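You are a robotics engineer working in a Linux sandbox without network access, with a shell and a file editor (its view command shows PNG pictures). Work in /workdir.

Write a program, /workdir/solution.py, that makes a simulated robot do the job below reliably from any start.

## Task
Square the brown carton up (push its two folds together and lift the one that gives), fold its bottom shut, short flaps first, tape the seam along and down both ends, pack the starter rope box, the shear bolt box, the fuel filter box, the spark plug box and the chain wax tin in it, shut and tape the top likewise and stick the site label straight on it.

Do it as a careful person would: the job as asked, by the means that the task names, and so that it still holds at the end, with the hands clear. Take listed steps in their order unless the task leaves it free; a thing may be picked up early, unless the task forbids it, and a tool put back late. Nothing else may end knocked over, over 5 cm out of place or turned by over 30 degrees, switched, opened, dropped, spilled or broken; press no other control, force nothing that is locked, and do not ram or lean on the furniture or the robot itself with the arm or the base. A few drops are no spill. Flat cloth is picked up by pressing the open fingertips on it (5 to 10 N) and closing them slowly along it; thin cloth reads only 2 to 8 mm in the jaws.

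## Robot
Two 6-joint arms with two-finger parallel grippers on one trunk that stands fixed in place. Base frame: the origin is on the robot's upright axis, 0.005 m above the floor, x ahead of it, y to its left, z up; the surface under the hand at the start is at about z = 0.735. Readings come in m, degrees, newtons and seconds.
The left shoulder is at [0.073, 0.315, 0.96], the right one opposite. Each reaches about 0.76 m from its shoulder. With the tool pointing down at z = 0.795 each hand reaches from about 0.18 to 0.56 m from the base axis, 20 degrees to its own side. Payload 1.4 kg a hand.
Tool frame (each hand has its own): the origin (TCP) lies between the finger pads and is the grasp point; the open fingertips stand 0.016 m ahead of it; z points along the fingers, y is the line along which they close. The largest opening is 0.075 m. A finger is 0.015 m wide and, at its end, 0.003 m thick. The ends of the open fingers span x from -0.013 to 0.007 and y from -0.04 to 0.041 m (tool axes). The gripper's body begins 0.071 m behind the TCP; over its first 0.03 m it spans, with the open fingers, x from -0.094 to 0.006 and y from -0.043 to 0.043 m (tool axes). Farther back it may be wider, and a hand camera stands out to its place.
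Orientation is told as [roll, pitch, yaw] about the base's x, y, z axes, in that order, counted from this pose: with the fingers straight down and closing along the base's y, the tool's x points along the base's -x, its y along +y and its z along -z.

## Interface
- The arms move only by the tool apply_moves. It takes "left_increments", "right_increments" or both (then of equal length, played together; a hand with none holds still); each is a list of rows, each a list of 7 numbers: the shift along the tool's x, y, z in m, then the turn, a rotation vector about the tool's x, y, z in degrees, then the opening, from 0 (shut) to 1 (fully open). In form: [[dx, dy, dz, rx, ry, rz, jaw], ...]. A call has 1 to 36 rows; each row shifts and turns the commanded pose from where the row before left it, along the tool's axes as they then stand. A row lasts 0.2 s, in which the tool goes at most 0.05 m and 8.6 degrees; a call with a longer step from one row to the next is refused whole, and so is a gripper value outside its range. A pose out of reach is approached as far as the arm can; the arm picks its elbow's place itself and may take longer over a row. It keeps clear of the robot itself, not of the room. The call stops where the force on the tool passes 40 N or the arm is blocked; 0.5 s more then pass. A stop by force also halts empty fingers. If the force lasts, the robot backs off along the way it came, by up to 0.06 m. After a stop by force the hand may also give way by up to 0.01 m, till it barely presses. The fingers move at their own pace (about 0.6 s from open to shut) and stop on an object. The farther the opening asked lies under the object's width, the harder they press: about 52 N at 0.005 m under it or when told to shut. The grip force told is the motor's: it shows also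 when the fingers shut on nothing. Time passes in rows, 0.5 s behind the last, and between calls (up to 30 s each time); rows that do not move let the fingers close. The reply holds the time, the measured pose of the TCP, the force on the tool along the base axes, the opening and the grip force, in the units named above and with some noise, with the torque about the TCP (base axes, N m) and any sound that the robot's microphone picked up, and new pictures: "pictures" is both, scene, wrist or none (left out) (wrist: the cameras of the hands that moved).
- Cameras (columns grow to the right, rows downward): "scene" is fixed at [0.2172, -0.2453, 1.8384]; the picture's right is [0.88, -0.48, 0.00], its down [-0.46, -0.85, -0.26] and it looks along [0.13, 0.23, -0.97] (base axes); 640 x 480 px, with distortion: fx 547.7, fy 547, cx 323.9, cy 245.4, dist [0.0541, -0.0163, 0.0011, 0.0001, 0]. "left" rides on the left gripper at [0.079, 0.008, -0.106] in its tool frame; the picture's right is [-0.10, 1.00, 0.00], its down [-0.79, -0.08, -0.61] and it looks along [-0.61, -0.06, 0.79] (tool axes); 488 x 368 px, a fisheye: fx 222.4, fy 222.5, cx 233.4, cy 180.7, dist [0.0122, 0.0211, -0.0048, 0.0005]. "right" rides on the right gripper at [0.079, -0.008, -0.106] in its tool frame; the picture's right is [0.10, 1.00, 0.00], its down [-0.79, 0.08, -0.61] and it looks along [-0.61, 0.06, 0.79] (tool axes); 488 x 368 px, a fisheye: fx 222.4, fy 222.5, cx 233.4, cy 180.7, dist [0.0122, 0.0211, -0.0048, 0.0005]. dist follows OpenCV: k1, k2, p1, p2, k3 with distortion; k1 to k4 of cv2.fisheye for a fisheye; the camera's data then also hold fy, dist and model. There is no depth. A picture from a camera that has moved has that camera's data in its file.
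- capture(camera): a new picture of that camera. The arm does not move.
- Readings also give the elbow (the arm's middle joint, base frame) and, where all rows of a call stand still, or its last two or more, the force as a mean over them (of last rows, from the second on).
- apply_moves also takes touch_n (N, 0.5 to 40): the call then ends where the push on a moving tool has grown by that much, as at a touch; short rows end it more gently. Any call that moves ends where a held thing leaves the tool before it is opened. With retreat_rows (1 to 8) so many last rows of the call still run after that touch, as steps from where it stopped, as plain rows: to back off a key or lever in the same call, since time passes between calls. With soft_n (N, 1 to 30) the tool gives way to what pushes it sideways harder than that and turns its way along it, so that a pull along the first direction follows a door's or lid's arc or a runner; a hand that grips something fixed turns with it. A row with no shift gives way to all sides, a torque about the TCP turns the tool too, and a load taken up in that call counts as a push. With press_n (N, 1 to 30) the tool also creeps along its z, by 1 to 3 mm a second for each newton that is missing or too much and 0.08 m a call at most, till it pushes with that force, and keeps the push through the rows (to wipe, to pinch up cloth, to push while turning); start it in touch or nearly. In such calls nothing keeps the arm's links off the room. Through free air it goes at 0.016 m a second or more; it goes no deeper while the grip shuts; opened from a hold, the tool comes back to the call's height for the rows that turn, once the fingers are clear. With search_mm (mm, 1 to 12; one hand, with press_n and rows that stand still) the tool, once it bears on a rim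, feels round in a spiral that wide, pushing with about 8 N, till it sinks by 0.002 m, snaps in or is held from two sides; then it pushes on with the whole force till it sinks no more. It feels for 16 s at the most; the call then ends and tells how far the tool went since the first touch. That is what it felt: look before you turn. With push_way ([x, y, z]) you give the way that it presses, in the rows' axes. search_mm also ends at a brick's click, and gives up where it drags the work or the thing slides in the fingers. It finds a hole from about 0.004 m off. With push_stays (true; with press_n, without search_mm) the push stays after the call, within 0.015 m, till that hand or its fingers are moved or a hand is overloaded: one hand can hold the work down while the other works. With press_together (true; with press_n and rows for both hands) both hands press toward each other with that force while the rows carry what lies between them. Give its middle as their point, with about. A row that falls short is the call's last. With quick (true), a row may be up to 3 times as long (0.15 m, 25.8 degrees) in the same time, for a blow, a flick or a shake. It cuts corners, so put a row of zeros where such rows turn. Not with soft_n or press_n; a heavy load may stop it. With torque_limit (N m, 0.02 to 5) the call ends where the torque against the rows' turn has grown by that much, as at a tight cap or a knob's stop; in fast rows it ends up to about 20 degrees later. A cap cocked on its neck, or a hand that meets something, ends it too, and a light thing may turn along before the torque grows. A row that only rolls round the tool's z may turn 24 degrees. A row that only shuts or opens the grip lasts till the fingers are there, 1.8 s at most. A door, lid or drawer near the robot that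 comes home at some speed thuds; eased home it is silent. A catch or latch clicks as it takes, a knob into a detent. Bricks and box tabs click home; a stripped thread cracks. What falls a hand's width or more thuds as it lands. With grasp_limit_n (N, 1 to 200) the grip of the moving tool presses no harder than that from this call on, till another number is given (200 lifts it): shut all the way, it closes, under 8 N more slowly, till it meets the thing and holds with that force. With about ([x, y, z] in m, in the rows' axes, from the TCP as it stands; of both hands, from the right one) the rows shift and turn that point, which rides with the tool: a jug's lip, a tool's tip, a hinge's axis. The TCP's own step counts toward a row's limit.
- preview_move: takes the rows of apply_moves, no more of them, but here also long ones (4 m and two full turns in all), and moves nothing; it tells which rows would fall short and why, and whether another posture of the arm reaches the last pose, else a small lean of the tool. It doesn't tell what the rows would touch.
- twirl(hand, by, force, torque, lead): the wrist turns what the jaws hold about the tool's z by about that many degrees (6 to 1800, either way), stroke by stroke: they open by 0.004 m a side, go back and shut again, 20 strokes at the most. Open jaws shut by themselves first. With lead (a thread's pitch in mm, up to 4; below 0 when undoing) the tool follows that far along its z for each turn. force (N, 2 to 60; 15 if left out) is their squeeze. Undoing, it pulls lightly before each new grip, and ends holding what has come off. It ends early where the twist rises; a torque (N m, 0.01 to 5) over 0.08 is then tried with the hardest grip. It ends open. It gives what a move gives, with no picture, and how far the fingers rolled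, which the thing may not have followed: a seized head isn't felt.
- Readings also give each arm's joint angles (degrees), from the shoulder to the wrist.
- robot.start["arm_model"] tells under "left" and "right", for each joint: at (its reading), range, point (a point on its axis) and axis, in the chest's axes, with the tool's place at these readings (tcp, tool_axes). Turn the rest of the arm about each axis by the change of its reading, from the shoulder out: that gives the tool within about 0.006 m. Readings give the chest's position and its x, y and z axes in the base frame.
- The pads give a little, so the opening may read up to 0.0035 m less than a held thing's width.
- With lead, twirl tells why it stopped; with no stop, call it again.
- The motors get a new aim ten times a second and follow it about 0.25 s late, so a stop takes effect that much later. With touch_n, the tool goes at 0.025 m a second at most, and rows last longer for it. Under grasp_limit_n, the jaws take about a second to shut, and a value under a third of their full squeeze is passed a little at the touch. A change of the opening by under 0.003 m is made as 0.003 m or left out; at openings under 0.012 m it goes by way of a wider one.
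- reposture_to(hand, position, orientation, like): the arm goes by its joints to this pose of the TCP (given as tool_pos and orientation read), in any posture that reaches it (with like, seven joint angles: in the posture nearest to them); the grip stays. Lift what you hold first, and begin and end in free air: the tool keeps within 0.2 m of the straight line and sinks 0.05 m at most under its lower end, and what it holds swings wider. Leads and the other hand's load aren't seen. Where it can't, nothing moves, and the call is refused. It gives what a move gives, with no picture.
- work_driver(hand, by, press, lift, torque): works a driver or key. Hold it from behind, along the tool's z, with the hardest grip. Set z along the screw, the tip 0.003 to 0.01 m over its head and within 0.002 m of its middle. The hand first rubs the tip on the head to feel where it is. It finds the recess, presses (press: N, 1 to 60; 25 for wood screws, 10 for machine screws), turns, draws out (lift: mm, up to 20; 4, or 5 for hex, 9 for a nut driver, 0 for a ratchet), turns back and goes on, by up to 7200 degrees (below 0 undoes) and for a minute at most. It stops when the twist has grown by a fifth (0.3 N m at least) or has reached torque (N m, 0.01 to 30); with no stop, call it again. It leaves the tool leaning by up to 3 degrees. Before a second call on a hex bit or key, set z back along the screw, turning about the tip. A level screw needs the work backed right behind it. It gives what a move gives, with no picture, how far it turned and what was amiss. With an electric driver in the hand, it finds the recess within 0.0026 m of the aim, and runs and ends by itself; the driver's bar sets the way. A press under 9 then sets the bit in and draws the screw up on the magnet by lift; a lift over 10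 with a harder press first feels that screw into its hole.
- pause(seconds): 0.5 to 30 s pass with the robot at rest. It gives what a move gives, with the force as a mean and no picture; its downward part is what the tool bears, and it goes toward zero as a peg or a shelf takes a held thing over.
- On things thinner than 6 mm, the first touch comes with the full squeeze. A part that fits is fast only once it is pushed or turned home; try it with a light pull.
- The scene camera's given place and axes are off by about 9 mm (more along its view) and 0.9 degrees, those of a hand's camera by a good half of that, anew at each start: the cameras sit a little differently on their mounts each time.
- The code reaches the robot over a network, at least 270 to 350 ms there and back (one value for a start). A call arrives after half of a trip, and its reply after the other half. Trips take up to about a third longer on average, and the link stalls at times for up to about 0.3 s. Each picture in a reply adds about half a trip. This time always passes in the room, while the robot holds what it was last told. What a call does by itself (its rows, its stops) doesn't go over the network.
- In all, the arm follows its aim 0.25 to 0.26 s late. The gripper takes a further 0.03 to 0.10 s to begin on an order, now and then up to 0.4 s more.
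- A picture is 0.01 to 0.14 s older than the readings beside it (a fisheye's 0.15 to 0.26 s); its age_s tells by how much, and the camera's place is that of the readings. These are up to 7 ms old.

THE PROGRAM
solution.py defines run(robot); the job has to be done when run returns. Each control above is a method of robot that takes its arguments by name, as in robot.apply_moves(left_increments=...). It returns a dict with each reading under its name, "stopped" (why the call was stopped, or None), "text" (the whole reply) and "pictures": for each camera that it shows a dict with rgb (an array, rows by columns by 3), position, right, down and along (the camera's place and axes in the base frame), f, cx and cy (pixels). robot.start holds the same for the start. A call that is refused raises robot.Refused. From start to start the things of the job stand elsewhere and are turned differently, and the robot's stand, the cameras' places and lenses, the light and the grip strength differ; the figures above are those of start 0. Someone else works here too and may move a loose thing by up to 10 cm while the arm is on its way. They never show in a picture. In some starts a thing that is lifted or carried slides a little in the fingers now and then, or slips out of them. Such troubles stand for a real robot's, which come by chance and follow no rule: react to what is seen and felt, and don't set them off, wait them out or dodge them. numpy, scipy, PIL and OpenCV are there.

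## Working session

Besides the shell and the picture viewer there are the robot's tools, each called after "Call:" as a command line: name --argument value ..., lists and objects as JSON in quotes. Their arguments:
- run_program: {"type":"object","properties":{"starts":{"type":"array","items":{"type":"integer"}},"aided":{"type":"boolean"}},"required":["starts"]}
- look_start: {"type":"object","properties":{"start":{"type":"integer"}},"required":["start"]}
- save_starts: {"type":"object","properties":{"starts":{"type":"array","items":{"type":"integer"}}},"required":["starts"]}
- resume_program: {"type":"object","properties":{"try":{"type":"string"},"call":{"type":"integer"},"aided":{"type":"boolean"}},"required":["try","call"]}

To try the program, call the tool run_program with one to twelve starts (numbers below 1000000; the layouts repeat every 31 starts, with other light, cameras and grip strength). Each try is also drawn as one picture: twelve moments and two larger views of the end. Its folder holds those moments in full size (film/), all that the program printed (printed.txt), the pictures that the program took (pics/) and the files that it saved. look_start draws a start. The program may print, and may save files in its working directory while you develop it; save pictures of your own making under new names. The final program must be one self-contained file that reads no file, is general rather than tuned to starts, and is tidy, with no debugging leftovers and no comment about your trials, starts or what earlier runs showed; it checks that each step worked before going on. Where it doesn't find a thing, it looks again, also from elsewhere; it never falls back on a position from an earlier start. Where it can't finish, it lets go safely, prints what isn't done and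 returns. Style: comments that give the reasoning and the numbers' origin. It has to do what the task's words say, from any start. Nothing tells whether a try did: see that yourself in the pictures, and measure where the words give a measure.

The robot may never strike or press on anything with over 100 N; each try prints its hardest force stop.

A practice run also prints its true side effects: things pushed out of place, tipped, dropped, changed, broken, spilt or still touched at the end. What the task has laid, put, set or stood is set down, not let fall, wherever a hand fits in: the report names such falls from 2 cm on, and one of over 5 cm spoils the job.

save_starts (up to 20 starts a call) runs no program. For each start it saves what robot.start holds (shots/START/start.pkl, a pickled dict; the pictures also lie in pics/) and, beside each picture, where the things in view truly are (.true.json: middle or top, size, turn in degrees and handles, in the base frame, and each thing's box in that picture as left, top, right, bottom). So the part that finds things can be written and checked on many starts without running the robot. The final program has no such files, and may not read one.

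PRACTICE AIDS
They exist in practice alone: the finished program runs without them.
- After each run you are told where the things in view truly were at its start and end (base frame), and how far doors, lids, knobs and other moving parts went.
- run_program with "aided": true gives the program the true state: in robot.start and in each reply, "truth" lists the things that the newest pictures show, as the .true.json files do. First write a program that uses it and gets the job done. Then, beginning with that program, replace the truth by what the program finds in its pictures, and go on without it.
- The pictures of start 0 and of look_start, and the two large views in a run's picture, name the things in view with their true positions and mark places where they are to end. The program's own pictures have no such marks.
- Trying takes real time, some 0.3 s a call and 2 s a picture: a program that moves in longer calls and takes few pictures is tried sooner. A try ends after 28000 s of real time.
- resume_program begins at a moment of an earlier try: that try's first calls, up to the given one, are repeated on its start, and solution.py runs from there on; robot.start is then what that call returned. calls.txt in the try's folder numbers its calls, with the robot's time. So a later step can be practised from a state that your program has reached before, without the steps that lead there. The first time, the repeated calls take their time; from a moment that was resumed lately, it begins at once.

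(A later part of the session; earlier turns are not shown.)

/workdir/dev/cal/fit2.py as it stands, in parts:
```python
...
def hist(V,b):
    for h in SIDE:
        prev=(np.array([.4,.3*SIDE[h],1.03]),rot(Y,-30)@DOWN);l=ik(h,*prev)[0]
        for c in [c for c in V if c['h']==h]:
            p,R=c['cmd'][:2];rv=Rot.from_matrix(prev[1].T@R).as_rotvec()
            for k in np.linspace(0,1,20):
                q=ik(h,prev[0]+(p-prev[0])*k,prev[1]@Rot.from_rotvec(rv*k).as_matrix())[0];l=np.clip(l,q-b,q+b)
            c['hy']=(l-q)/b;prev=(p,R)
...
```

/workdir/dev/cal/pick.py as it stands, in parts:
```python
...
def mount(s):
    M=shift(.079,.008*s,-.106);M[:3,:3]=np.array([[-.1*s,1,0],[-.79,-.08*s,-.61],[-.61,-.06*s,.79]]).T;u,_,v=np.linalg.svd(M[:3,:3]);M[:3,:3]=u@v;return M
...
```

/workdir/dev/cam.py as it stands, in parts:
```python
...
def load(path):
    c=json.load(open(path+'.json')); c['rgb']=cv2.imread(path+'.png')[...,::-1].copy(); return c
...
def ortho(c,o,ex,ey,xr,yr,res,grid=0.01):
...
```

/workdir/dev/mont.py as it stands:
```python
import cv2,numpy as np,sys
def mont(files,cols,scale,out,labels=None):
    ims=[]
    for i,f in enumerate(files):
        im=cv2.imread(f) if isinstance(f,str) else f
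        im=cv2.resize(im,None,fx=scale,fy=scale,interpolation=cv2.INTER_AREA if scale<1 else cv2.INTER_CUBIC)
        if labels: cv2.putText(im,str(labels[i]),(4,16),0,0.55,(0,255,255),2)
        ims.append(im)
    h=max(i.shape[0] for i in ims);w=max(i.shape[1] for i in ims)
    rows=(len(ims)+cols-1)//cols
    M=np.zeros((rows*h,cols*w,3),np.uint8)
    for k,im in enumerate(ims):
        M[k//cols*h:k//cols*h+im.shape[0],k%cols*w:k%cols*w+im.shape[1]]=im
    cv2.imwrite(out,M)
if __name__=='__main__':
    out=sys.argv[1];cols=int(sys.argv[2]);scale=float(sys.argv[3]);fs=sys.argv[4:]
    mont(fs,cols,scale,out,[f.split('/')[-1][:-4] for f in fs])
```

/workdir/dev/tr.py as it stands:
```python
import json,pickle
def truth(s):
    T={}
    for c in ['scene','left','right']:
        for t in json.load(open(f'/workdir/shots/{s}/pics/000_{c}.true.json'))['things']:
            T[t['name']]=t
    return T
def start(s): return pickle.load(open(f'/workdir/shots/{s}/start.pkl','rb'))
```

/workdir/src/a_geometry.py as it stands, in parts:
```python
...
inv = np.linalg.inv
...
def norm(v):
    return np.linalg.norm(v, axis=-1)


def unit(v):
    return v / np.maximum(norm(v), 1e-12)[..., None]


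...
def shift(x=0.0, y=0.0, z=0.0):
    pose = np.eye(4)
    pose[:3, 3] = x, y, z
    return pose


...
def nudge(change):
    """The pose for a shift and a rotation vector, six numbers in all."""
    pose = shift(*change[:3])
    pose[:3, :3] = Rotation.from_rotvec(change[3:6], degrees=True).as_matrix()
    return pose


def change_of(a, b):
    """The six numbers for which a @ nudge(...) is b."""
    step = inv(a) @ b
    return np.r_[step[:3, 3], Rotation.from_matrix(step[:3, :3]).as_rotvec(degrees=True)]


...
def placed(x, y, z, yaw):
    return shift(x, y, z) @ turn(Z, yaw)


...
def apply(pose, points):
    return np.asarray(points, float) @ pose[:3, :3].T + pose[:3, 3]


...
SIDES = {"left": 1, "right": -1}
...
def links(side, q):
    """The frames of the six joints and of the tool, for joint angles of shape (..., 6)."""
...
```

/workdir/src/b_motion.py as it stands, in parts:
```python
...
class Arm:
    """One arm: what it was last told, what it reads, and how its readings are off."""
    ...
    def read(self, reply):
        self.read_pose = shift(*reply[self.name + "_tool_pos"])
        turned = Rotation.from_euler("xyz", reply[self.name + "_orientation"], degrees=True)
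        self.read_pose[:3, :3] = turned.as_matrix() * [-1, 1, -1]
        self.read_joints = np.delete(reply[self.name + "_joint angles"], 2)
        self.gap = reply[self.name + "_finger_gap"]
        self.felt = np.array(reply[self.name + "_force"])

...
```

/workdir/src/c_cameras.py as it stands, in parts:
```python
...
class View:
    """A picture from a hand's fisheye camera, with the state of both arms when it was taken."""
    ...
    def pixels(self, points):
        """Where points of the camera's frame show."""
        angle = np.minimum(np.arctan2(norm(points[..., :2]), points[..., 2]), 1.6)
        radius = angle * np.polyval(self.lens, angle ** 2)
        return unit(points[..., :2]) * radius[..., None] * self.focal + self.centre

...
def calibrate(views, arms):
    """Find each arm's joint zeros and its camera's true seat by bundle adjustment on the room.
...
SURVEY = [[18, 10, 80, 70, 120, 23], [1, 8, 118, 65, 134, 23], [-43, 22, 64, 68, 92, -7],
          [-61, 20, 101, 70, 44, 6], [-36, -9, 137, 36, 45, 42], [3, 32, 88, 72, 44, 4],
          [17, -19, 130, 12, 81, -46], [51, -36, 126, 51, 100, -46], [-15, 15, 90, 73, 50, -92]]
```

Call:
run_program --starts '[2,6,14,20,24,29]' --aided true

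```text
start 2: the program ran to its end; ended at 48 s after 18 calls; force stops 0; side effects: none; picture: runs/042_start2/film.png
truly, at the start (base frame, m): brown carton middle [0.492, 0.213, 0.738], turned -80.0 degrees; starter rope box middle [0.385, 0.595, 0.748], turned 160.0 degrees; brown carton inside top [0.448, 0.205, 0.815], turned -80.0 degrees; shear bolt box middle [0.306, 0.441, 0.751], turned -8.0 degrees; fuel filter box middle [0.44, 0.369, 0.755], turned -143.0 degrees; spark plug box middle [0.3, 0.588, 0.749], turned -82.0 degrees; chain wax tin middle [0.453, -0.314, 0.754], turned 81.0 degrees; site label middle [0.558, 0.443, 0.812], turned -80.0 degrees; brown carton back bottom flap middle [0.431, 0.05, 0.747], turned to 0.0 degrees (shut 90.0, open 0.0); brown carton front bottom flap middle [0.405, 0.197, 0.738], turned to 0.0 degrees (shut 90.0, open 0.0); brown carton left bottom flap middle [0.403, 0.232, 0.745], turned to 0.0 degrees (shut 90.0, open 0.0); brown carton back wall middle [0.519, 0.065, 0.747], turned to 178.0 degrees (shut 90.0, open 0.0); brown carton left wall middle [0.486, 0.247, 0.745], turned to 2.0 degrees (shut 90.0, open 0.0); brown carton back top flap middle [0.606, 0.081, 0.747], turned to 0.0 degrees (shut 90.0, open 0.0); red tape gun middle [0.581, -0.146, 0.765], turned 16.0 degrees; brown carton front top flap middle [0.58, 0.228, 0.738], turned to 0.0 degrees (shut 90.0, open 0.0)
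truly, at the end (base frame, m): brown carton middle [0.492, 0.213, 0.738], turned -80.0 degrees; starter rope box middle [0.385, 0.595, 0.748], turned 160.0 degrees; brown carton inside top [0.448, 0.205, 0.815], turned -80.0 degrees; shear bolt box middle [0.306, 0.441, 0.751], turned -8.0 degrees; fuel filter box middle [0.44, 0.369, 0.755], turned -143.0 degrees; spark plug box middle [0.3, 0.588, 0.749], turned -82.0 degrees; chain wax tin middle [0.453, -0.314, 0.754], turned 81.0 degrees; site label middle [0.558, 0.443, 0.812], turned -80.0 degrees; brown carton left bottom flap middle [0.403, 0.232, 0.745], turned to 0.0 degrees (shut 90.0, open 0.0); brown carton left wall middle [0.486, 0.247, 0.745], turned to 2.0 degrees (shut 90.0, open 0.0); brown carton front bottom flap middle [0.405, 0.197, 0.738], turned to 0.0 degrees (shut 90.0, open 0.0); brown carton left top flap middle [0.57, 0.262, 0.745], turned to 0.0 degrees (shut 90.0, open 0.0); label feeder middle [0.583, 0.448, 0.774], turned -80.0 degrees; brown carton front top flap middle [0.58, 0.228, 0.738], turned to 0.0 degrees (shut 90.0, open 0.0); red tape gun middle [0.581, -0.146, 0.765], turned 16.0 degrees; brown carton back bottom flap middle [0.431, 0.05, 0.747], turned to 0.0 degrees (shut 90.0, open 0.0)
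truly, parts that move: brown carton back bottom flap turns from 90 (shut) to 0 (open) degrees: 0 at the start, 0 to 0 on the way, 0 at the end; brown carton front bottom flap turns from 90 (shut) to 0 (open) degrees: 0 at the start, 0 to 0 on the way, 0 at the end; brown carton left bottom flap turns from 90 (shut) to 0 (open) degrees: 0 at the start, 0 to 0 on the way, 0 at the end; brown carton back wall turns from 90 (shut) to 0 (open) degrees: 178 at the start, 178 to 178 on the way, 178 at the end; brown carton left wall turns from 90 (shut) to 0 (open) degrees: 2 at the start, 2 to 2 on the way, 2 at the end; brown carton back top flap turns from 90 (shut) to 0 (open) degrees: 0 at the start, 0 to 0 on the way, 0 at the end; brown carton front top flap turns from 90 (shut) to 0 (open) degrees: 0 at the start, 0 to 0 on the way, 0 at the end; brown carton left top flap turns from 90 (shut) to 0 (open) degrees: 0 at the start, 0 to 0 on the way, 0 at the end

start 6: the program ran to its end; ended at 48 s after 18 calls; force stops 0; side effects: none; picture: runs/042_start6/film.png
truly, at the start (base frame, m): brown carton middle [0.339, -0.128, 0.748], turned -89.0 degrees; starter rope box middle [0.447, 0.28, 0.758], turned 78.0 degrees; brown carton inside top [0.294, -0.128, 0.825], turned -89.0 degrees; shear bolt box middle [0.419, 0.166, 0.761], turned -9.0 degrees; fuel filter box middle [0.389, 0.079, 0.765], turned -55.0 degrees; spark plug box middle [0.301, 0.1, 0.759], turned -90.0 degrees; chain wax tin middle [0.166, -0.647, 0.764], turned -74.0 degrees; site label middle [0.542, -0.002, 0.821], turned -105.0 degrees; brown carton back wall middle [0.341, -0.277, 0.757], turned to 178.0 degrees (shut 90.0, open 0.0); brown carton back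 top flap middle [0.429, -0.276, 0.757], turned to 0.0 degrees (shut 90.0, open 0.0); brown carton back bottom flap middle [0.252, -0.278, 0.757], turned to 0.0 degrees (shut 90.0, open 0.0); brown carton front top flap middle [0.428, -0.127, 0.748], turned to 0.0 degrees (shut 90.0, open 0.0); brown carton left wall middle [0.339, -0.092, 0.754], turned to 2.0 degrees (shut 90.0, open 0.0); brown carton front bottom flap middle [0.25, -0.129, 0.748], turned to 0.0 degrees (shut 90.0, open 0.0); brown carton left top flap middle [0.423, -0.092, 0.754], turned to 0.0 degrees (shut 90.0, open 0.0); brown carton left bottom flap middle [0.254, -0.093, 0.754], turned to 0.0 degrees (shut 90.0, open 0.0)
truly, at the end (base frame, m): brown carton middle [0.339, -0.128, 0.748], turned -89.0 degrees; starter rope box middle [0.447, 0.28, 0.758], turned 78.0 degrees; brown carton inside top [0.294, -0.128, 0.825], turned -89.0 degrees; shear bolt box middle [0.419, 0.166, 0.761], turned -9.0 degrees; fuel filter box middle [0.389, 0.079, 0.765], turned -55.0 degrees; spark plug box middle [0.301, 0.1, 0.759], turned -90.0 degrees; chain wax tin middle [0.166, -0.647, 0.764], turned -74.0 degrees; site label middle [0.542, -0.002, 0.821], turned -105.0 degrees; brown carton back top flap middle [0.429, -0.276, 0.757], turned to 0.0 degrees (shut 90.0, open 0.0); brown carton right top flap middle [0.426, -0.312, 0.751], turned to -0.0 degrees (shut 90.0, open 0.0); brown carton back wall middle [0.341, -0.277, 0.757], turned to 178.0 degrees (shut 90.0, open 0.0); brown carton right wall middle [0.341, -0.313, 0.751], turned to 2.0 degrees (shut 90.0, open 0.0); brown carton back bottom flap middle [0.252, -0.278, 0.757], turned to 0.0 degrees (shut 90.0, open 0.0); red tape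 gun middle [0.303, -0.524, 0.775], turned -7.0 degrees; brown carton front top flap middle [0.428, -0.127, 0.748], turned to 0.0 degrees (shut 90.0, open 0.0); brown carton left top flap middle [0.423, -0.092, 0.754], turned to 0.0 degrees (shut 90.0, open 0.0)
truly, parts that move: brown carton back wall turns from 90 (shut) to 0 (open) degrees: 178 at the start, 178 to 178 on the way, 178 at the end; brown carton back top flap turns from 90 (shut) to 0 (open) degrees: 0 at the start, 0 to 0 on the way, 0 at the end; brown carton back bottom flap turns from 90 (shut) to 0 (open) degrees: 0 at the start, 0 to 0 on the way, 0 at the end; brown carton front top flap turns from 90 (shut) to 0 (open) degrees: 0 at the start, 0 to 0 on the way, 0 at the end; brown carton left wall turns from 90 (shut) to 0 (open) degrees: 2 at the start, 2 to 2 on the way, 2 at the end; brown carton front bottom flap turns from 90 (shut) to 0 (open) degrees: 0 at the start, 0 to 0 on the way, 0 at the end; brown carton left top flap turns from 90 (shut) to 0 (open) degrees: 0 at the start, 0 to 0 on the way, 0 at the end; brown carton left bottom flap turns from 90 (shut) to 0 (open) degrees: 0 at the start, 0 to 0 on the way, 0 at the end

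start 14: the program ran to its end; ended at 50 s after 18 calls; force stops 0; side effects: none; picture: runs/042_start14/film.png
truly, at the start (base frame, m): brown carton middle [0.451, 0.227, 0.748], turned -67.0 degrees; starter rope box middle [0.409, 0.528, 0.758], turned -15.0 degrees; brown carton inside top [0.41, 0.209, 0.825], turned -67.0 degrees; shear bolt box middle [0.283, 0.592, 0.761], turned -103.0 degrees; fuel filter box middle [0.647, 0.272, 0.765], turned -122.0 degrees; spark plug box middle [0.365, 0.397, 0.759], turned 110.0 degrees; chain wax tin middle [0.546, -0.352, 0.764], turned 127.0 degrees; site label middle [0.54, 0.498, 0.821], turned -67.0 degrees; brown carton back bottom flap middle [0.429, 0.054, 0.757], turned to 0.0 degrees (shut 90.0, open 0.0); brown carton front bottom flap middle [0.369, 0.192, 0.748], turned to 0.0 degrees (shut 90.0, open 0.0); brown carton left bottom flap middle [0.359, 0.225, 0.754], turned to 0.0 degrees (shut 90.0, open 0.0); brown carton back wall middle [0.51, 0.089, 0.757], turned to 178.0 degrees (shut 90.0, open 0.0); brown carton left wall middle [0.437, 0.259, 0.754], turned to 2.0 degrees (shut 90.0, open 0.0); brown carton back top flap middle [0.592, 0.125, 0.757], turned to 0.0 degrees (shut 90.0, open 0.0); brown carton front top flap middle [0.532, 0.262, 0.748], turned to 0.0 degrees (shut 90.0, open 0.0); brown carton left top flap middle [0.515, 0.293, 0.754], turned to 0.0 degrees (shut 90.0, open 0.0)
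truly, at the end (base frame, m): brown carton middle [0.451, 0.227, 0.748], turned -67.0 degrees; starter rope box middle [0.409, 0.528, 0.758], turned -15.0 degrees; brown carton inside top [0.41, 0.209, 0.825], turned -67.0 degrees; shear bolt box middle [0.283, 0.592, 0.761], turned -103.0 degrees; fuel filter box middle [0.647, 0.272, 0.765], turned -122.0 degrees; spark plug box middle [0.365, 0.397, 0.759], turned 110.0 degrees; chain wax tin middle [0.546, -0.352, 0.764], turned 127.0 degrees; site label middle [0.54, 0.498, 0.821], turned -67.0 degrees; brown carton left wall middle [0.437, 0.259, 0.754], turned to 2.0 degrees (shut 90.0, open 0.0); brown carton left top flap middle [0.515, 0.293, 0.754], turned to 0.0 degrees (shut 90.0, open 0.0); brown carton left bottom flap middle [0.359, 0.225, 0.754], turned to 0.0 degrees (shut 90.0, open 0.0); brown carton front top flap middle [0.532, 0.262, 0.748], turned to 0.0 degrees (shut 90.0, open 0.0); brown carton front bottom flap middle [0.369, 0.192, 0.748], turned to 0.0 degrees (shut 90.0, open 0.0); label feeder middle [0.564, 0.509, 0.784], turned -67.0 degrees; brown carton back wall middle [0.51, 0.089, 0.757], turned to 178.0 degrees (shut 90.0, open 0.0); brown carton back top flap middle [0.592, 0.125, 0.757], turned to 0.0 degrees (shut 90.0, open 0.0)
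truly, parts that move: brown carton back bottom flap turns from 90 (shut) to 0 (open) degrees: 0 at the start, 0 to 0 on the way, 0 at the end; brown carton front bottom flap turns from 90 (shut) to 0 (open) degrees: 0 at the start, 0 to 0 on the way, 0 at the end; brown carton left bottom flap turns from 90 (shut) to 0 (open) degrees: 0 at the start, 0 to 0 on the way, 0 at the end; brown carton back wall turns from 90 (shut) to 0 (open) degrees: 178 at the start, 178 to 178 on the way, 178 at the end; brown carton left wall turns from 90 (shut) to 0 (open) degrees: 2 at the start, 2 to 2 on the way, 2 at the end; brown carton back top flap turns from 90 (shut) to 0 (open) degrees: 0 at the start, 0 to 0 on the way, 0 at the end; brown carton front top flap turns from 90 (shut) to 0 (open) degrees: 0 at the start, 0 to 0 on the way, 0 at the end; brown carton left top flap turns from 90 (shut) to 0 (open) degrees: 0 at the start, 0 to 0 on the way, 0 at the end

start 20: the program ran to its end; ended at 49 s after 18 calls; force stops 0; side effects: none; picture: runs/042_start20/film.png
truly, at the start (base frame, m): brown carton middle [0.407, -0.016, 0.738], turned -91.0 degrees; starter rope box middle [0.445, 0.27, 0.748], turned 92.0 degrees; brown carton inside top [0.363, -0.015, 0.815], turned -91.0 degrees; shear bolt box middle [0.314, 0.344, 0.751], turned -160.0 degrees; fuel filter box middle [0.381, 0.162, 0.755], turned -12.0 degrees; spark plug box middle [0.392, 0.389, 0.749], turned 100.0 degrees; chain wax tin middle [0.289, -0.526, 0.754], turned -5.0 degrees; site label middle [0.517, 0.196, 0.811], turned -91.0 degrees; brown carton back bottom flap middle [0.315, -0.164, 0.747], turned to 0.0 degrees (shut 90.0, open 0.0); brown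 carton front bottom flap middle [0.319, -0.014, 0.738], turned to 0.0 degrees (shut 90.0, open 0.0); brown carton back wall middle [0.404, -0.166, 0.747], turned to 178.0 degrees (shut 90.0, open 0.0); brown carton left bottom flap middle [0.323, 0.021, 0.744], turned to 0.0 degrees (shut 90.0, open 0.0); brown carton left wall middle [0.408, 0.019, 0.744], turned to 2.0 degrees (shut 90.0, open 0.0); brown carton back top flap middle [0.493, -0.168, 0.747], turned to 0.0 degrees (shut 90.0, open 0.0); brown carton front top flap middle [0.496, -0.018, 0.738], turned to 0.0 degrees (shut 90.0, open 0.0); brown carton left top flap middle [0.493, 0.017, 0.744], turned to 0.0 degrees (shut 90.0, open 0.0)
truly, at the end (base frame, m): brown carton middle [0.407, -0.016, 0.738], turned -91.0 degrees; starter rope box middle [0.445, 0.27, 0.748], turned 92.0 degrees; brown carton inside top [0.363, -0.015, 0.815], turned -91.0 degrees; shear bolt box middle [0.314, 0.344, 0.751], turned -160.0 degrees; fuel filter box middle [0.381, 0.162, 0.755], turned -12.0 degrees; spark plug box middle [0.392, 0.389, 0.749], turned 100.0 degrees; chain wax tin middle [0.289, -0.526, 0.754], turned -5.0 degrees; site label middle [0.517, 0.196, 0.811], turned -91.0 degrees; red tape gun middle [0.423, -0.385, 0.765], turned 5.0 degrees; brown carton right wall middle [0.403, -0.201, 0.741], turned to 2.0 degrees (shut 90.0, open 0.0); label feeder middle [0.543, 0.196, 0.774], turned -91.0 degrees; brown carton right top flap middle [0.488, -0.203, 0.741], turned to -0.0 degrees (shut 90.0, open 0.0); brown carton back wall middle [0.404, -0.166, 0.747], turned to 178.0 degrees (shut 90.0, open 0.0); brown carton right bottom flap middle [0.318, -0.199, 0.741], turned to -0.0 degrees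 (shut 90.0, open 0.0); brown carton back top flap middle [0.493, -0.168, 0.747], turned to 0.0 degrees (shut 90.0, open 0.0); brown carton back bottom flap middle [0.315, -0.164, 0.747], turned to 0.0 degrees (shut 90.0, open 0.0)
truly, parts that move: brown carton back bottom flap turns from 90 (shut) to 0 (open) degrees: 0 at the start, 0 to 0 on the way, 0 at the end; brown carton front bottom flap turns from 90 (shut) to 0 (open) degrees: 0 at the start, 0 to 0 on the way, 0 at the end; brown carton back wall turns from 90 (shut) to 0 (open) degrees: 178 at the start, 178 to 178 on the way, 178 at the end; brown carton left bottom flap turns from 90 (shut) to 0 (open) degrees: 0 at the start, 0 to 0 on the way, 0 at the end; brown carton left wall turns from 90 (shut) to 0 (open) degrees: 2 at the start, 2 to 2 on the way, 2 at the end; brown carton back top flap turns from 90 (shut) to 0 (open) degrees: 0 at the start, 0 to 0 on the way, 0 at the end; brown carton front top flap turns from 90 (shut) to 0 (open) degrees: 0 at the start, 0 to 0 on the way, 0 at the end; brown carton left top flap turns from 90 (shut) to 0 (open) degrees: 0 at the start, 0 to 0 on the way, 0 at the end

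start 24: the program ran to its end; ended at 50 s after 18 calls; force stops 0; side effects: none; picture: runs/042_start24/film.png
truly, at the start (base frame, m): starter rope box middle [0.526, 0.468, 0.761], turned 4.0 degrees; brown carton inside top [0.492, 0.072, 0.827], turned -80.0 degrees; shear bolt box middle [0.417, 0.456, 0.764], turned -79.0 degrees; fuel filter box middle [0.527, 0.23, 0.768], turned 7.0 degrees; spark plug box middle [0.387, 0.22, 0.762], turned -153.0 degrees; chain wax tin middle [0.555, -0.491, 0.766], turned 137.0 degrees; site label middle [0.601, 0.31, 0.824], turned -80.0 degrees; brown carton front bottom flap middle [0.448, 0.064, 0.75], turned to 0.0 degrees (shut 90.0, open 0.0); brown carton back bottom flap middle [0.474, -0.083, 0.759], turned to 0.0 degrees (shut 90.0, open 0.0); brown carton left bottom flap middle [0.446, 0.099, 0.757], turned to 0.0 degrees (shut 90.0, open 0.0); brown carton right bottom flap middle [0.484, -0.117, 0.753], turned to -0.0 degrees (shut 90.0, open 0.0); brown carton back wall middle [0.562, -0.068, 0.759], turned to 178.0 degrees (shut 90.0, open 0.0); brown carton left wall middle [0.529, 0.114, 0.757], turned to 2.0 degrees (shut 90.0, open 0.0); brown carton right wall middle [0.568, -0.103, 0.753], turned to 2.0 degrees (shut 90.0, open 0.0); brown carton left top flap middle [0.613, 0.129, 0.757], turned to 0.0 degrees (shut 90.0, open 0.0); brown carton front top flap middle [0.623, 0.095, 0.75], turned to 0.0 degrees (shut 90.0, open 0.0)
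truly, at the end (base frame, m): brown carton middle [0.536, 0.08, 0.75], turned -80.0 degrees; starter rope box middle [0.526, 0.468, 0.761], turned 4.0 degrees; brown carton inside top [0.492, 0.072, 0.827], turned -80.0 degrees; shear bolt box middle [0.417, 0.456, 0.764], turned -79.0 degrees; fuel filter box middle [0.527, 0.23, 0.768], turned 7.0 degrees; spark plug box middle [0.387, 0.22, 0.762], turned -153.0 degrees; chain wax tin middle [0.555, -0.491, 0.766], turned 137.0 degrees; site label middle [0.601, 0.31, 0.824], turned -80.0 degrees; label feeder middle [0.627, 0.314, 0.786], turned -80.0 degrees; red tape gun middle [0.623, -0.279, 0.778], turned 16.0 degrees; brown carton right bottom flap middle [0.484, -0.117, 0.753], turned to -0.0 degrees (shut 90.0, open 0.0); brown carton left bottom flap middle [0.446, 0.099, 0.757], turned to 0.0 degrees (shut 90.0, open 0.0); brown carton left wall middle [0.529, 0.114, 0.757], turned to 2.0 degrees (shut 90.0, open 0.0); brown carton back bottom flap middle [0.474, -0.083, 0.759], turned to 0.0 degrees (shut 90.0, open 0.0); brown carton front bottom flap middle [0.448, 0.064, 0.75], turned to 0.0 degrees (shut 90.0, open 0.0); brown carton right wall middle [0.568, -0.103, 0.753], turned to 2.0 degrees (shut 90.0, open 0.0)
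truly, parts that move: brown carton front bottom flap turns from 90 (shut) to 0 (open) degrees: 0 at the start, 0 to 0 on the way, 0 at the end; brown carton back bottom flap turns from 90 (shut) to 0 (open) degrees: 0 at the start, 0 to 0 on the way, 0 at the end; brown carton left bottom flap turns from 90 (shut) to 0 (open) degrees: 0 at the start, 0 to 0 on the way, 0 at the end; brown carton right bottom flap turns from 90 (shut) to 0 (open) degrees: -0 at the start, -0 to -0 on the way, -0 at the end; brown carton back wall turns from 90 (shut) to 0 (open) degrees: 178 at the start, 178 to 178 on the way, 178 at the end; brown carton left wall turns from 90 (shut) to 0 (open) degrees: 2 at the start, 2 to 2 on the way, 2 at the end; brown carton right wall turns from 90 (shut) to 0 (open) degrees: 2 at the start, 2 to 2 on the way, 2 at the end; brown carton left top flap turns from 90 (shut) to 0 (open) degrees: 0 at the start, 0 to 0 on the way, 0 at the end

start 29: the program ran to its end; ended at 47 s after 18 calls; force stops 0; side effects: none; picture: runs/042_start29/film.png
truly, at the start (base frame, m): brown carton middle [0.372, -0.087, 0.75], turned -88.0 degrees; starter rope box middle [0.488, 0.338, 0.76], turned -155.0 degrees; brown carton inside top [0.327, -0.088, 0.826], turned -88.0 degrees; shear bolt box middle [0.358, 0.243, 0.763], turned -155.0 degrees; fuel filter box middle [0.391, 0.119, 0.767], turned -26.0 degrees; spark plug box middle [0.298, 0.126, 0.761], turned -99.0 degrees; chain wax tin middle [0.219, -0.616, 0.765], turned -48.0 degrees; site label middle [0.538, 0.153, 0.823], turned -97.0 degrees; brown carton front bottom flap middle [0.283, -0.089, 0.75], turned to 0.0 degrees (shut 90.0, open 0.0);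 brown carton left bottom flap middle [0.286, -0.054, 0.756], turned to 0.0 degrees (shut 90.0, open 0.0); brown carton back bottom flap middle [0.288, -0.239, 0.759], turned to 0.0 degrees (shut 90.0, open 0.0); brown carton left wall middle [0.371, -0.052, 0.756], turned to 2.0 degrees (shut 90.0, open 0.0); brown carton back wall middle [0.376, -0.236, 0.759], turned to 178.0 degrees (shut 90.0, open 0.0); brown carton front top flap middle [0.461, -0.084, 0.75], turned to 0.0 degrees (shut 90.0, open 0.0); brown carton left top flap middle [0.456, -0.049, 0.756], turned to 0.0 degrees (shut 90.0, open 0.0); brown carton back top flap middle [0.465, -0.234, 0.759], turned to 0.0 degrees (shut 90.0, open 0.0)
truly, at the end (base frame, m): brown carton middle [0.372, -0.087, 0.75], turned -88.0 degrees; starter rope box middle [0.488, 0.338, 0.76], turned -155.0 degrees; brown carton inside top [0.327, -0.088, 0.826], turned -88.0 degrees; shear bolt box middle [0.358, 0.243, 0.763], turned -155.0 degrees; fuel filter box middle [0.391, 0.119, 0.767], turned -26.0 degrees; spark plug box middle [0.298, 0.126, 0.761], turned -99.0 degrees; chain wax tin middle [0.219, -0.616, 0.765], turned -48.0 degrees; site label middle [0.538, 0.153, 0.823], turned -97.0 degrees; brown carton right wall middle [0.377, -0.272, 0.752], turned to 2.0 degrees (shut 90.0, open 0.0); brown carton right top flap middle [0.462, -0.269, 0.752], turned to -0.0 degrees (shut 90.0, open 0.0); brown carton back wall middle [0.376, -0.236, 0.759], turned to 178.0 degrees (shut 90.0, open 0.0); brown carton back top flap middle [0.465, -0.234, 0.759], turned to 0.0 degrees (shut 90.0, open 0.0); brown carton right bottom flap middle [0.292, -0.274, 0.752], turned to -0.0 degrees (shut 90.0, open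 0.0); brown carton back bottom flap middle [0.288, -0.239, 0.759], turned to 0.0 degrees (shut 90.0, open 0.0); red tape gun middle [0.398, -0.498, 0.777], turned -4.0 degrees; label feeder middle [0.563, 0.15, 0.785], turned -97.0 degrees
truly, parts that move: brown carton front bottom flap turns from 90 (shut) to 0 (open) degrees: 0 at the start, 0 to 0 on the way, 0 at the end; brown carton left bottom flap turns from 90 (shut) to 0 (open) degrees: 0 at the start, 0 to 0 on the way, 0 at the end; brown carton back bottom flap turns from 90 (shut) to 0 (open) degrees: 0 at the start, 0 to 0 on the way, 0 at the end; brown carton left wall turns from 90 (shut) to 0 (open) degrees: 2 at the start, 2 to 2 on the way, 2 at the end; brown carton back wall turns from 90 (shut) to 0 (open) degrees: 178 at the start, 178 to 178 on the way, 178 at the end; brown carton front top flap turns from 90 (shut) to 0 (open) degrees: 0 at the start, 0 to 0 on the way, 0 at the end; brown carton left top flap turns from 90 (shut) to 0 (open) degrees: 0 at the start, 0 to 0 on the way, 0 at the end; brown carton back top flap turns from 90 (shut) to 0 (open) degrees: 0 at the start, 0 to 0 on the way, 0 at the end
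```

```bash
cd /workdir && cat > dev/env.py <<'EOF'
# exec'd by offline scripts: loads src + helpers
import sys,glob,pickle,time,os,json
sys.path.insert(0,'/workdir/dev')
for _f in sorted(glob.glob('/workdir/src/*.py')): exec(compile(open(_f).read(),_f,'exec'))
from tr import truth,start
from mont import mont
np.set_printoptions(precision=3,suppress=True,linewidth=200)
def load_survey(s,cal=True):
    d=glob.glob('/workdir/runs/042_start%d'%s)[0];st,A=pickle.load(open(d+'/survey.pkl','rb'));arms={}
    for n,a in A.items():
        arms[n]=Arm(n,start(s));arms[n].__dict__.update(a)
    views=[]
    for x in st:
        v=View.__new__(View);v.__dict__.update(x);v.arm=arms[x['arm']];v.states={arms[n]:q for n,q in x['states'].items()};views.append(v)
    arms=list(arms.values())
    if cal:
        for a,(z,m) in zip(arms,pickle.load(open(d+'/cal.pkl','rb'))): a.zero_error=z;a.mount=m
    return views,arms,d
def drawpoly(im,v,P,col,k=1,closed=True):
    P=np.asarray(P,float);Q=np.vstack([np.linspace(a,b,8) for a,b in zip(P,np.roll(P,-1,0))]);uv=v.pixels(apply(inv(v.pose),Q))
    cv2.polylines(im,[np.int32(((uv+.5)*k-.5)*16)],True,col,1,cv2.LINE_AA,4)
def big(v,k): return cv2.resize(v.rgb[...,::-1],None,fx=k,fy=k,interpolation=cv2.INTER_CUBIC)
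EOF
cat > /tmp/t.py <<'EOF'
exec(open('/workdir/dev/env.py').read())
ims=[]
for s in (2,6,14,20,24,29):
    views,arms,d=load_survey(s,False);t=time.time();ok=calibrate(views,arms);print(s,ok,time.time()-t,[a.zero_error.round(2) for a in arms])
    pickle.dump([(a.zero_error,a.mount) for a in arms],open(d+'/cal.pkl','wb'))
    print('   track',np.std([v.states[v.arm][0]-SURVEY[i//2] for i,v in enumerate(views)],0))
    for v in (views[8],views[16]):
        im=big(v,1)
        for n,t in truth(s).items():
            if 'box' in n or 'label' in n:
                a,b,c=np.array(t['size'])/2;drawpoly(im,v,apply(placed(*t['centre'],t['yaw']),[[a,b,c],[-a,b,c],[-a,-b,c],[a,-b,c]]),(255,0,255))
        ims.append(im[::-1,::-1].copy())
mont(ims,4,1,'/workdir/v/a.png',['']*12)
EOF
python3 /tmp/t.py
```

```text
2 0.917016806722689 2.7571065425872803 [array([ 1.28,  0.45, -0.49,  0.96, -0.1 , -6.93]), array([-1.04,  0.51, -0.48,  3.88,  0.42, -0.95])]
   track [0.137 0.306 0.362 0.368 0.209 0.324]
6 0.9083650190114069 2.5607736110687256 [array([-0.42,  0.35, -0.1 , -1.31,  1.34, -0.67]), array([ 0.83,  0.42, -0.5 , -3.28, -0.16, -0.02])]
   track [0.137 0.228 0.239 0.255 0.24  0.34 ]
14 0.9085714285714286 2.7352042198181152 [array([ 0.7 , -0.26, -0.23, -1.13, -1.37,  6.05]), array([-0.59, -0.12, -0.59,  1.21,  1.54,  0.17])]
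   track [0.152 0.254 0.221 0.29  0.231 0.282]
20 0.8879558541266794 2.6680357456207275 [array([ 1.09, -0.27, -0.13,  0.72,  1.69,  0.51]), array([-0.56, -0.12, -0.07,  2.13,  0.47,  1.41])]
   track [0.187 0.2   0.237 0.267 0.209 0.23 ]
24 0.9146396736667171 2.995765209197998 [array([ 0.29,  0.25, -0.27,  1.27,  1.81,  3.64]), array([-0.41,  0.25, -0.16,  0.38, -1.68, -3.83])]
   track [0.145 0.305 0.256 0.297 0.17  0.208]
29 0.8858730497969651 2.7025301456451416 [array([ 3.03, -0.21, -0.7 , -2.14,  0.99, -1.19]), array([-2.68, -0.15,  0.37,  3.74, -0.1 ,  2.07])]
   track [0.134 0.318 0.331 0.38  0.203 0.31 ]
```

View /workdir/v/a.png

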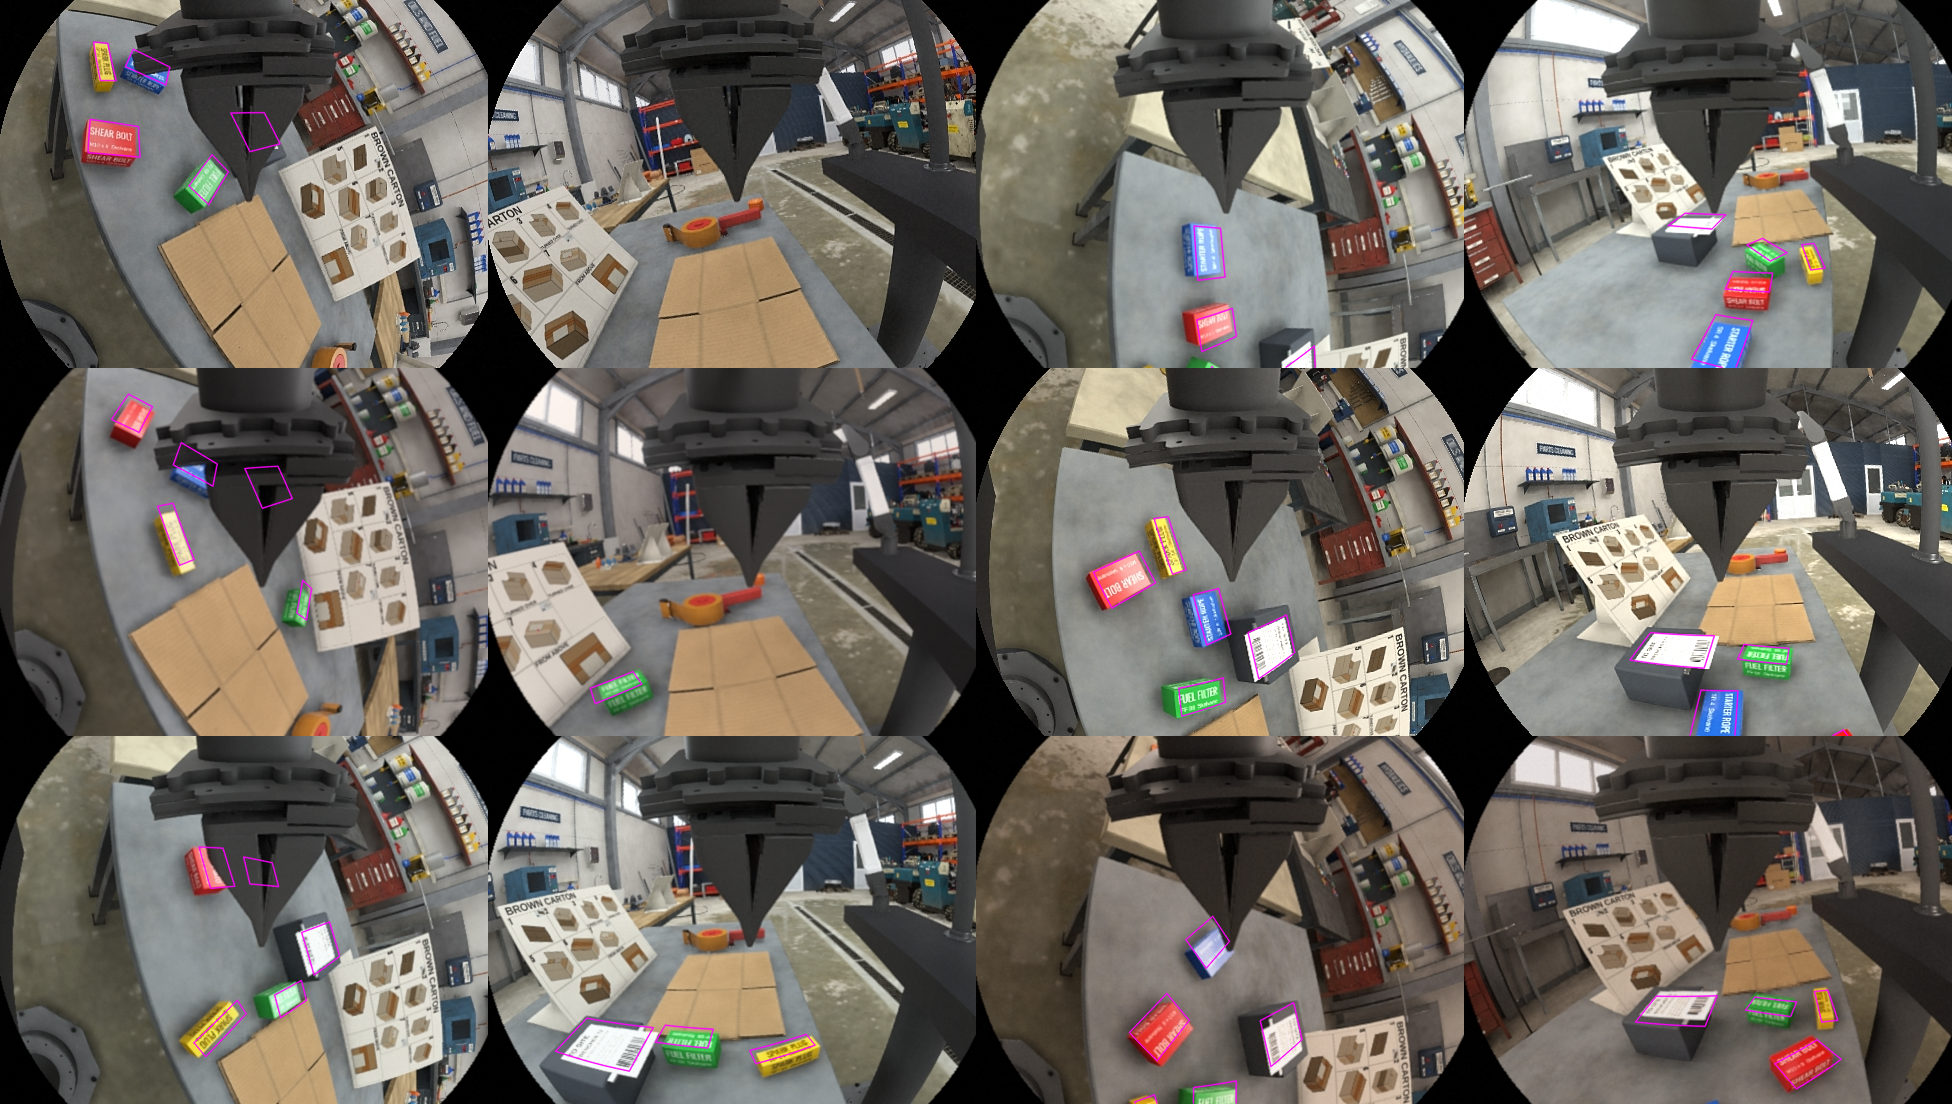

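```bash
cd /workdir && cat > dev/cal/fit3.py <<'EOF'
exec(open('/workdir/dev/env.py').read())
import fit2
from scipy.optimize import least_squares
def chain(side,q,E):
    L=links(side,q);S=[L[0]]+[inv(L[i])@L[i+1] for i in range(6)];T=np.eye(4)
    for i,s in enumerate(S):
        t=shift(*s[:3,3]);T=T@t@nudge(E[i])@inv(t)@s
    return T
for run,s in(('041_start0',0),('041_start21',21)):
    V=pickle.load(open(run+'.pkl','rb'))[0];fit2.hist(V,.5);V=[c for c in V if c['cnt']>100];arms={h:Arm(h,start(s)) for h in SIDES}
    for c in V:
        a=arms[c['h']];a.heading=-c['hy'];a.read(c['r']);c['qq']=a.joints;T=shift(*c['Pt']);T[:3,:3]=c['Rt'];c['T']=T
    def res(x):
        r=[]
        for c in V:
            a=arms[c['h']];e=x[7:].reshape(2,-1)[int(a.side<0)];T=nudge(x[:6])@chain(a.side,c['qq']+e[:6],e[12:].reshape(7,6))@a.mount@nudge(e[6:12]);T[:3,3]*=1+x[6]
            r.append(change_of(T,c['T'])/([.0005]*3+[.06]*3))
        return np.ravel(r)
    n=7+2*54;x=np.zeros(n)
    def sig(extra):
        E=np.full((7,6),1e-7)
        for i,k in extra: E[i,3*k:3*k+3]=[.008,.7][k]
        return np.r_[[.05]*3,[5]*3,.05,np.tile(np.r_[[2,1,1,3,3,3],[.003]*3,[.35]*3,E.ravel()],2)]
    for it in range(2):
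        r=res(x);J=np.array([(res(x+e*1e-5)-r)/1e-5 for e in np.eye(n)]).T;b=J@x-r
        for extra in ([[]]+[[(i,k)] for i in range(6) for k in(0,1)] if it else [])+[[(0,0),(0,1)],[(0,0)]]:
            sg=sig(extra);y=np.linalg.solve((J*sg).T@(J*sg)+np.eye(n),(J*sg).T@b);x1=y*sg
            if it: print(extra,int(((J@x1-b)**2).sum()),int(y@y),end=' | ')
        x=x1
    print('\n',len(r),x[:7]);print(x[7:].reshape(2,-1)[:,:15]);print((J@x-b).reshape(-1,6).std(0))
EOF
cd dev/cal; python3 fit3.py
```

```text
[] 390 11 | [(0, 0)] 369 11 | [(0, 1)] 372 11 | [(1, 0)] 373 11 | [(1, 1)] 386 13 | [(2, 0)] 355 11 | [(2, 1)] 368 11 | [(3, 0)] 381 11 | [(3, 1)] 387 11 | [(4, 0)] 378 11 | [(4, 1)] 384 11 | [(5, 0)] 384 11 | [(5, 1)] 377 11 | [(0, 0), (0, 1)] 357 12 | [(0, 0)] 369 11 | 
 264 [ 0.01   0.01   0.037  0.395  0.023 -0.407 -0.028]
[[-0.789  0.006 -0.092 -1.091 -2.226  2.065 -0.    -0.002 -0.003  0.009  0.129  0.077  0.001  0.001 -0.001]
 [-0.263  0.168  0.15  -1.627 -0.803 -1.26   0.004 -0.004 -0.005  0.156  0.358  0.093 -0.001 -0.001  0.002]]
[0.897 0.784 0.9   1.42  1.323 1.548]
[] 920 20 | [(0, 0)] 858 23 | [(0, 1)] 846 25 | [(1, 0)] 827 25 | [(1, 1)] 903 20 | [(2, 0)] 775 19 | [(2, 1)] 907 20 | [(3, 0)] 903 17 | [(3, 1)] 914 20 | [(4, 0)] 865 20 | [(4, 1)] 886 26 | [(5, 0)] 879 20 | [(5, 1)] 902 20 | [(0, 0), (0, 1)] 843 22 | [(0, 0)] 858 23 | 
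 264 [ 0.065 -0.013  0.    -0.345 -3.059 -0.1   -0.018]
[[-0.638 -0.016 -1.806  6.465  1.517 -0.602  0.003  0.001  0.004 -0.143  0.418  0.245  0.003  0.001 -0.005]
 [ 1.071  0.102 -0.473  0.757  0.158  1.757  0.004 -0.     0.001 -0.682 -0.103 -0.199 -0.002 -0.001  0.005]]
[1.703 1.988 2.005 1.663 1.708 1.718]
```

```bash
cd /workdir && cat > /tmp/t.py <<'EOF'
exec(open('/workdir/dev/env.py').read())
def samp(v,P):
    c=apply(inv(v.pose),P);uv=v.pixels(c).round().astype(int);t=apply(v.arm.mount,c*.1/norm(c)[:,None])
    ok=(uv[:,0]>30)&(uv[:,0]<450)&(uv[:,1]>5)&(uv[:,1]<160)&(norm(uv-v.centre)<225);return v.rgb[uv[ok,1],uv[ok,0]].astype(float)
g=np.mgrid[-1:1:9j,-1:1:9j,1:1:1j].reshape(3,-1).T
for s in (2,6,14,20,24,29):
  views,arms,d=load_survey(s);T=truth(s)
  for a in arms:
    W=[v for v in views if v.arm is a];P=np.mgrid[.3:.62:.01,-.45:.45:.01,.74:.741].reshape(3,-1).T
    c=np.vstack([samp(v,P) for v in W]);c=c[c.min(1)>50];w=(c[:,0]-c[:,2])/c.sum(1);tb=np.median(c[(w>np.percentile(w,8))&(w<np.percentile(w,40))],0)
    out='%d%s tb%s'%(s,a.name[0],tb.astype(int))
    def st(P):
        c=np.vstack([samp(v,P) for v in W])/tb
        if len(c)<5: return '-'
        h=cv2.cvtColor(c[None].astype(np.float32),cv2.COLOR_RGB2HSV)[0];h[:,0]=(h[:,0]+40)%360-40;p=np.percentile(h*[1,100,100],[15,85],axis=0).astype(int);return '%d-%d/%d-%d/%d-%d'%tuple(p.T.ravel())
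    for n,k in(('brown carton left wall','C'),('starter rope box','B'),('shear bolt box','R'),('fuel filter box','G'),('spark plug box','Y'),('chain wax tin','O'),('site label','W')):
        if n in T: t=T[n];out+=' %s %s'%(k,st(apply(placed(*t['centre'],t.get('yaw',0)),g*np.array(t.get('size',[.2,.2,0]))*[.3,.3,.4])))
    print(out,'F',st(np.mgrid[.2:.3:.01,-.3:.3:.01,0:1].reshape(3,-1).T))
EOF
python3 /tmp/t.py
```

```text
2l tb[128 131 133] C 31-33/41-43/137-157 B 212-217/33-74/160-191 R 1-3/38-83/173-199 G 121-126/24-57/147-193 Y 45-48/64-75/135-184 O 20-156/1-72/114-194 W 15-29/3-4/178-195 F 38-46/22-27/59-82
2r tb[145 147 145] C 31-32/37-42/123-151 B 219-221/21-48/121-146 R 1-6/42-50/137-167 G 123-125/30-45/114-146 Y 44-47/32-56/132-153 O 6-26/2-64/103-175 W -7-229/0-3/86-166 F 39-44/18-25/56-71
6l tb[151 159 159] C 31-32/41-43/129-145 B 208-220/17-64/154-160 R 0-2/37-79/152-168 G 122-126/30-63/124-160 Y 46-53/58-86/139-168 O 20-28/26-60/135-168 W 0-21/3-5/122-168 F 30-47/1-26/52-106
6r tb[141 147 150] C 31-32/41-43/131-144 B 205-222/15-36/163-170 R 1-8/7-33/174-180 G 113-121/13-29/160-173 Y 43-49/25-66/146-180 O 18-26/11-77/103-180 W 15-21/4-5/163-180 F 31-32/28-44/93-136
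14l tb[126 126 127] C 31-32/40-42/141-160 B 219-222/33-55/149-182 R 0-2/45-71/173-192 G 121-125/33-51/139-172 Y 46-50/26-75/149-196 O 18-24/28-76/100-194 W 25-31/4-6/153-193 F 39-44/17-26/48-64
14r tb[137 146 155] C 31-32/40-41/137-145 B 218-220/37-56/141-161 R 1-3/43-59/158-186 G 119-124/27-44/110-156 Y 44-45/67-78/144-161 O 17-27/26-67/125-186 W 28-32/5-11/137-185 F 40-44/19-25/43-59
20l tb[134 137 133] C 31-32/42-44/142-161 B 216-224/28-77/149-190 R 0-2/15-84/170-190 G 123-127/29-72/137-186 Y 44-47/56-80/138-181 O 18-27/14-65/130-190 W -15-301/2-3/166-191 F 23-225/0-23/52-107
20r tb[133 132 124] C 30-31/41-43/134-159 B 220-222/40-63/138-185 R 0-1/35-55/180-191 G 121-126/25-44/152-192 Y 41-43/35-67/133-180 O 20-30/24-68/154-191 W -2-255/2-6/181-205 F 30-265/1-43/104-163
24l tb[131 138 139] C 31-32/41-42/136-154 B 218-222/29-51/153-174 R 0-2/37-71/152-187 G 116-125/10-50/144-178 Y 47-50/53-88/129-180 O 21-24/32-58/147-192 W 9-19/3-4/171-187 F 39-43/23-26/59-73
24r tb[142 147 140] C 30-31/40-42/134-157 B 221-224/21-29/144-169 R 0-1/41-59/139-176 G 118-125/21-40/125-167 Y 43-48/41-67/66-179 O 19-33/24-64/151-179 W -29-4/2-3/169-179 F 36-42/18-26/60-74
29l tb[117 111 104] C 31-32/42-44/137-148 B 221-226/21-55/140-214 R 0-1/49-85/171-201 G 122-126/29-67/133-181 Y 45-48/75-92/133-194 O -1-304/1-51/103-140 W 215-261/1-5/152-213 F 3-46/2-70/52-150
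29r tb[123 118 110] C 31-32/41-43/139-164 B 222-229/7-49/129-183 R -1-222/8-26/191-227 G 117-215/8-26/134-226 Y 43-207/4-59/156-220 O -26-294/1-70/93-165 W 0-254/1-9/109-228 F 29-247/1-44/68-136
```

```bash
cd /workdir && cat > /tmp/t.py <<'EOF'
exec(open('/workdir/dev/env.py').read())
import cam
ims=[]
def crop(c,P,w,n=480):
    P=np.array(P);d=unit(P-c['position']);ex=unit(np.cross(d,Z));return cam.ortho(c,P,ex,np.cross(ex,d),(-w/2,w/2),(-w*.375,w*.375),w/n,0)[:int(n*.75),:n]
views,arms,d=load_survey(24)
for i in (1,3,15,17):
    v=views[i];T=v.pose;c=dict(rgb=v.rgb,position=T[:3,3],right=T[:3,0],down=T[:3,1],along=T[:3,2],f=v.focal[0],fy=v.focal[1],cx=v.centre[0],cy=v.centre[1],dist=v.lens[-2::-1],model='fisheye')
views,arms,d=load_survey(20)
def C(v): T=v.pose;return dict(rgb=v.rgb,position=T[:3,3],right=T[:3,0],down=T[:3,1],along=T[:3,2],f=v.focal[0],fy=v.focal[1],cx=v.centre[0],cy=v.centre[1],dist=v.lens[-2::-1],model='fisheye')
for i in (3,7,9,12): ims.append(crop(C(views[i]),[.423,-.385,.765],.36))
for i in (0,4,16,17): ims.append(crop(C(views[i]),[.68,-.1,.82],.6))
for i in (0,2,6,16): ims.append(crop(C(views[i]),[.53,.196,.79],.22))
mont(ims,4,1,'/workdir/v/a.png',['']*12)
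EOF
python3 /tmp/t.py
```

```text
(no output)
```

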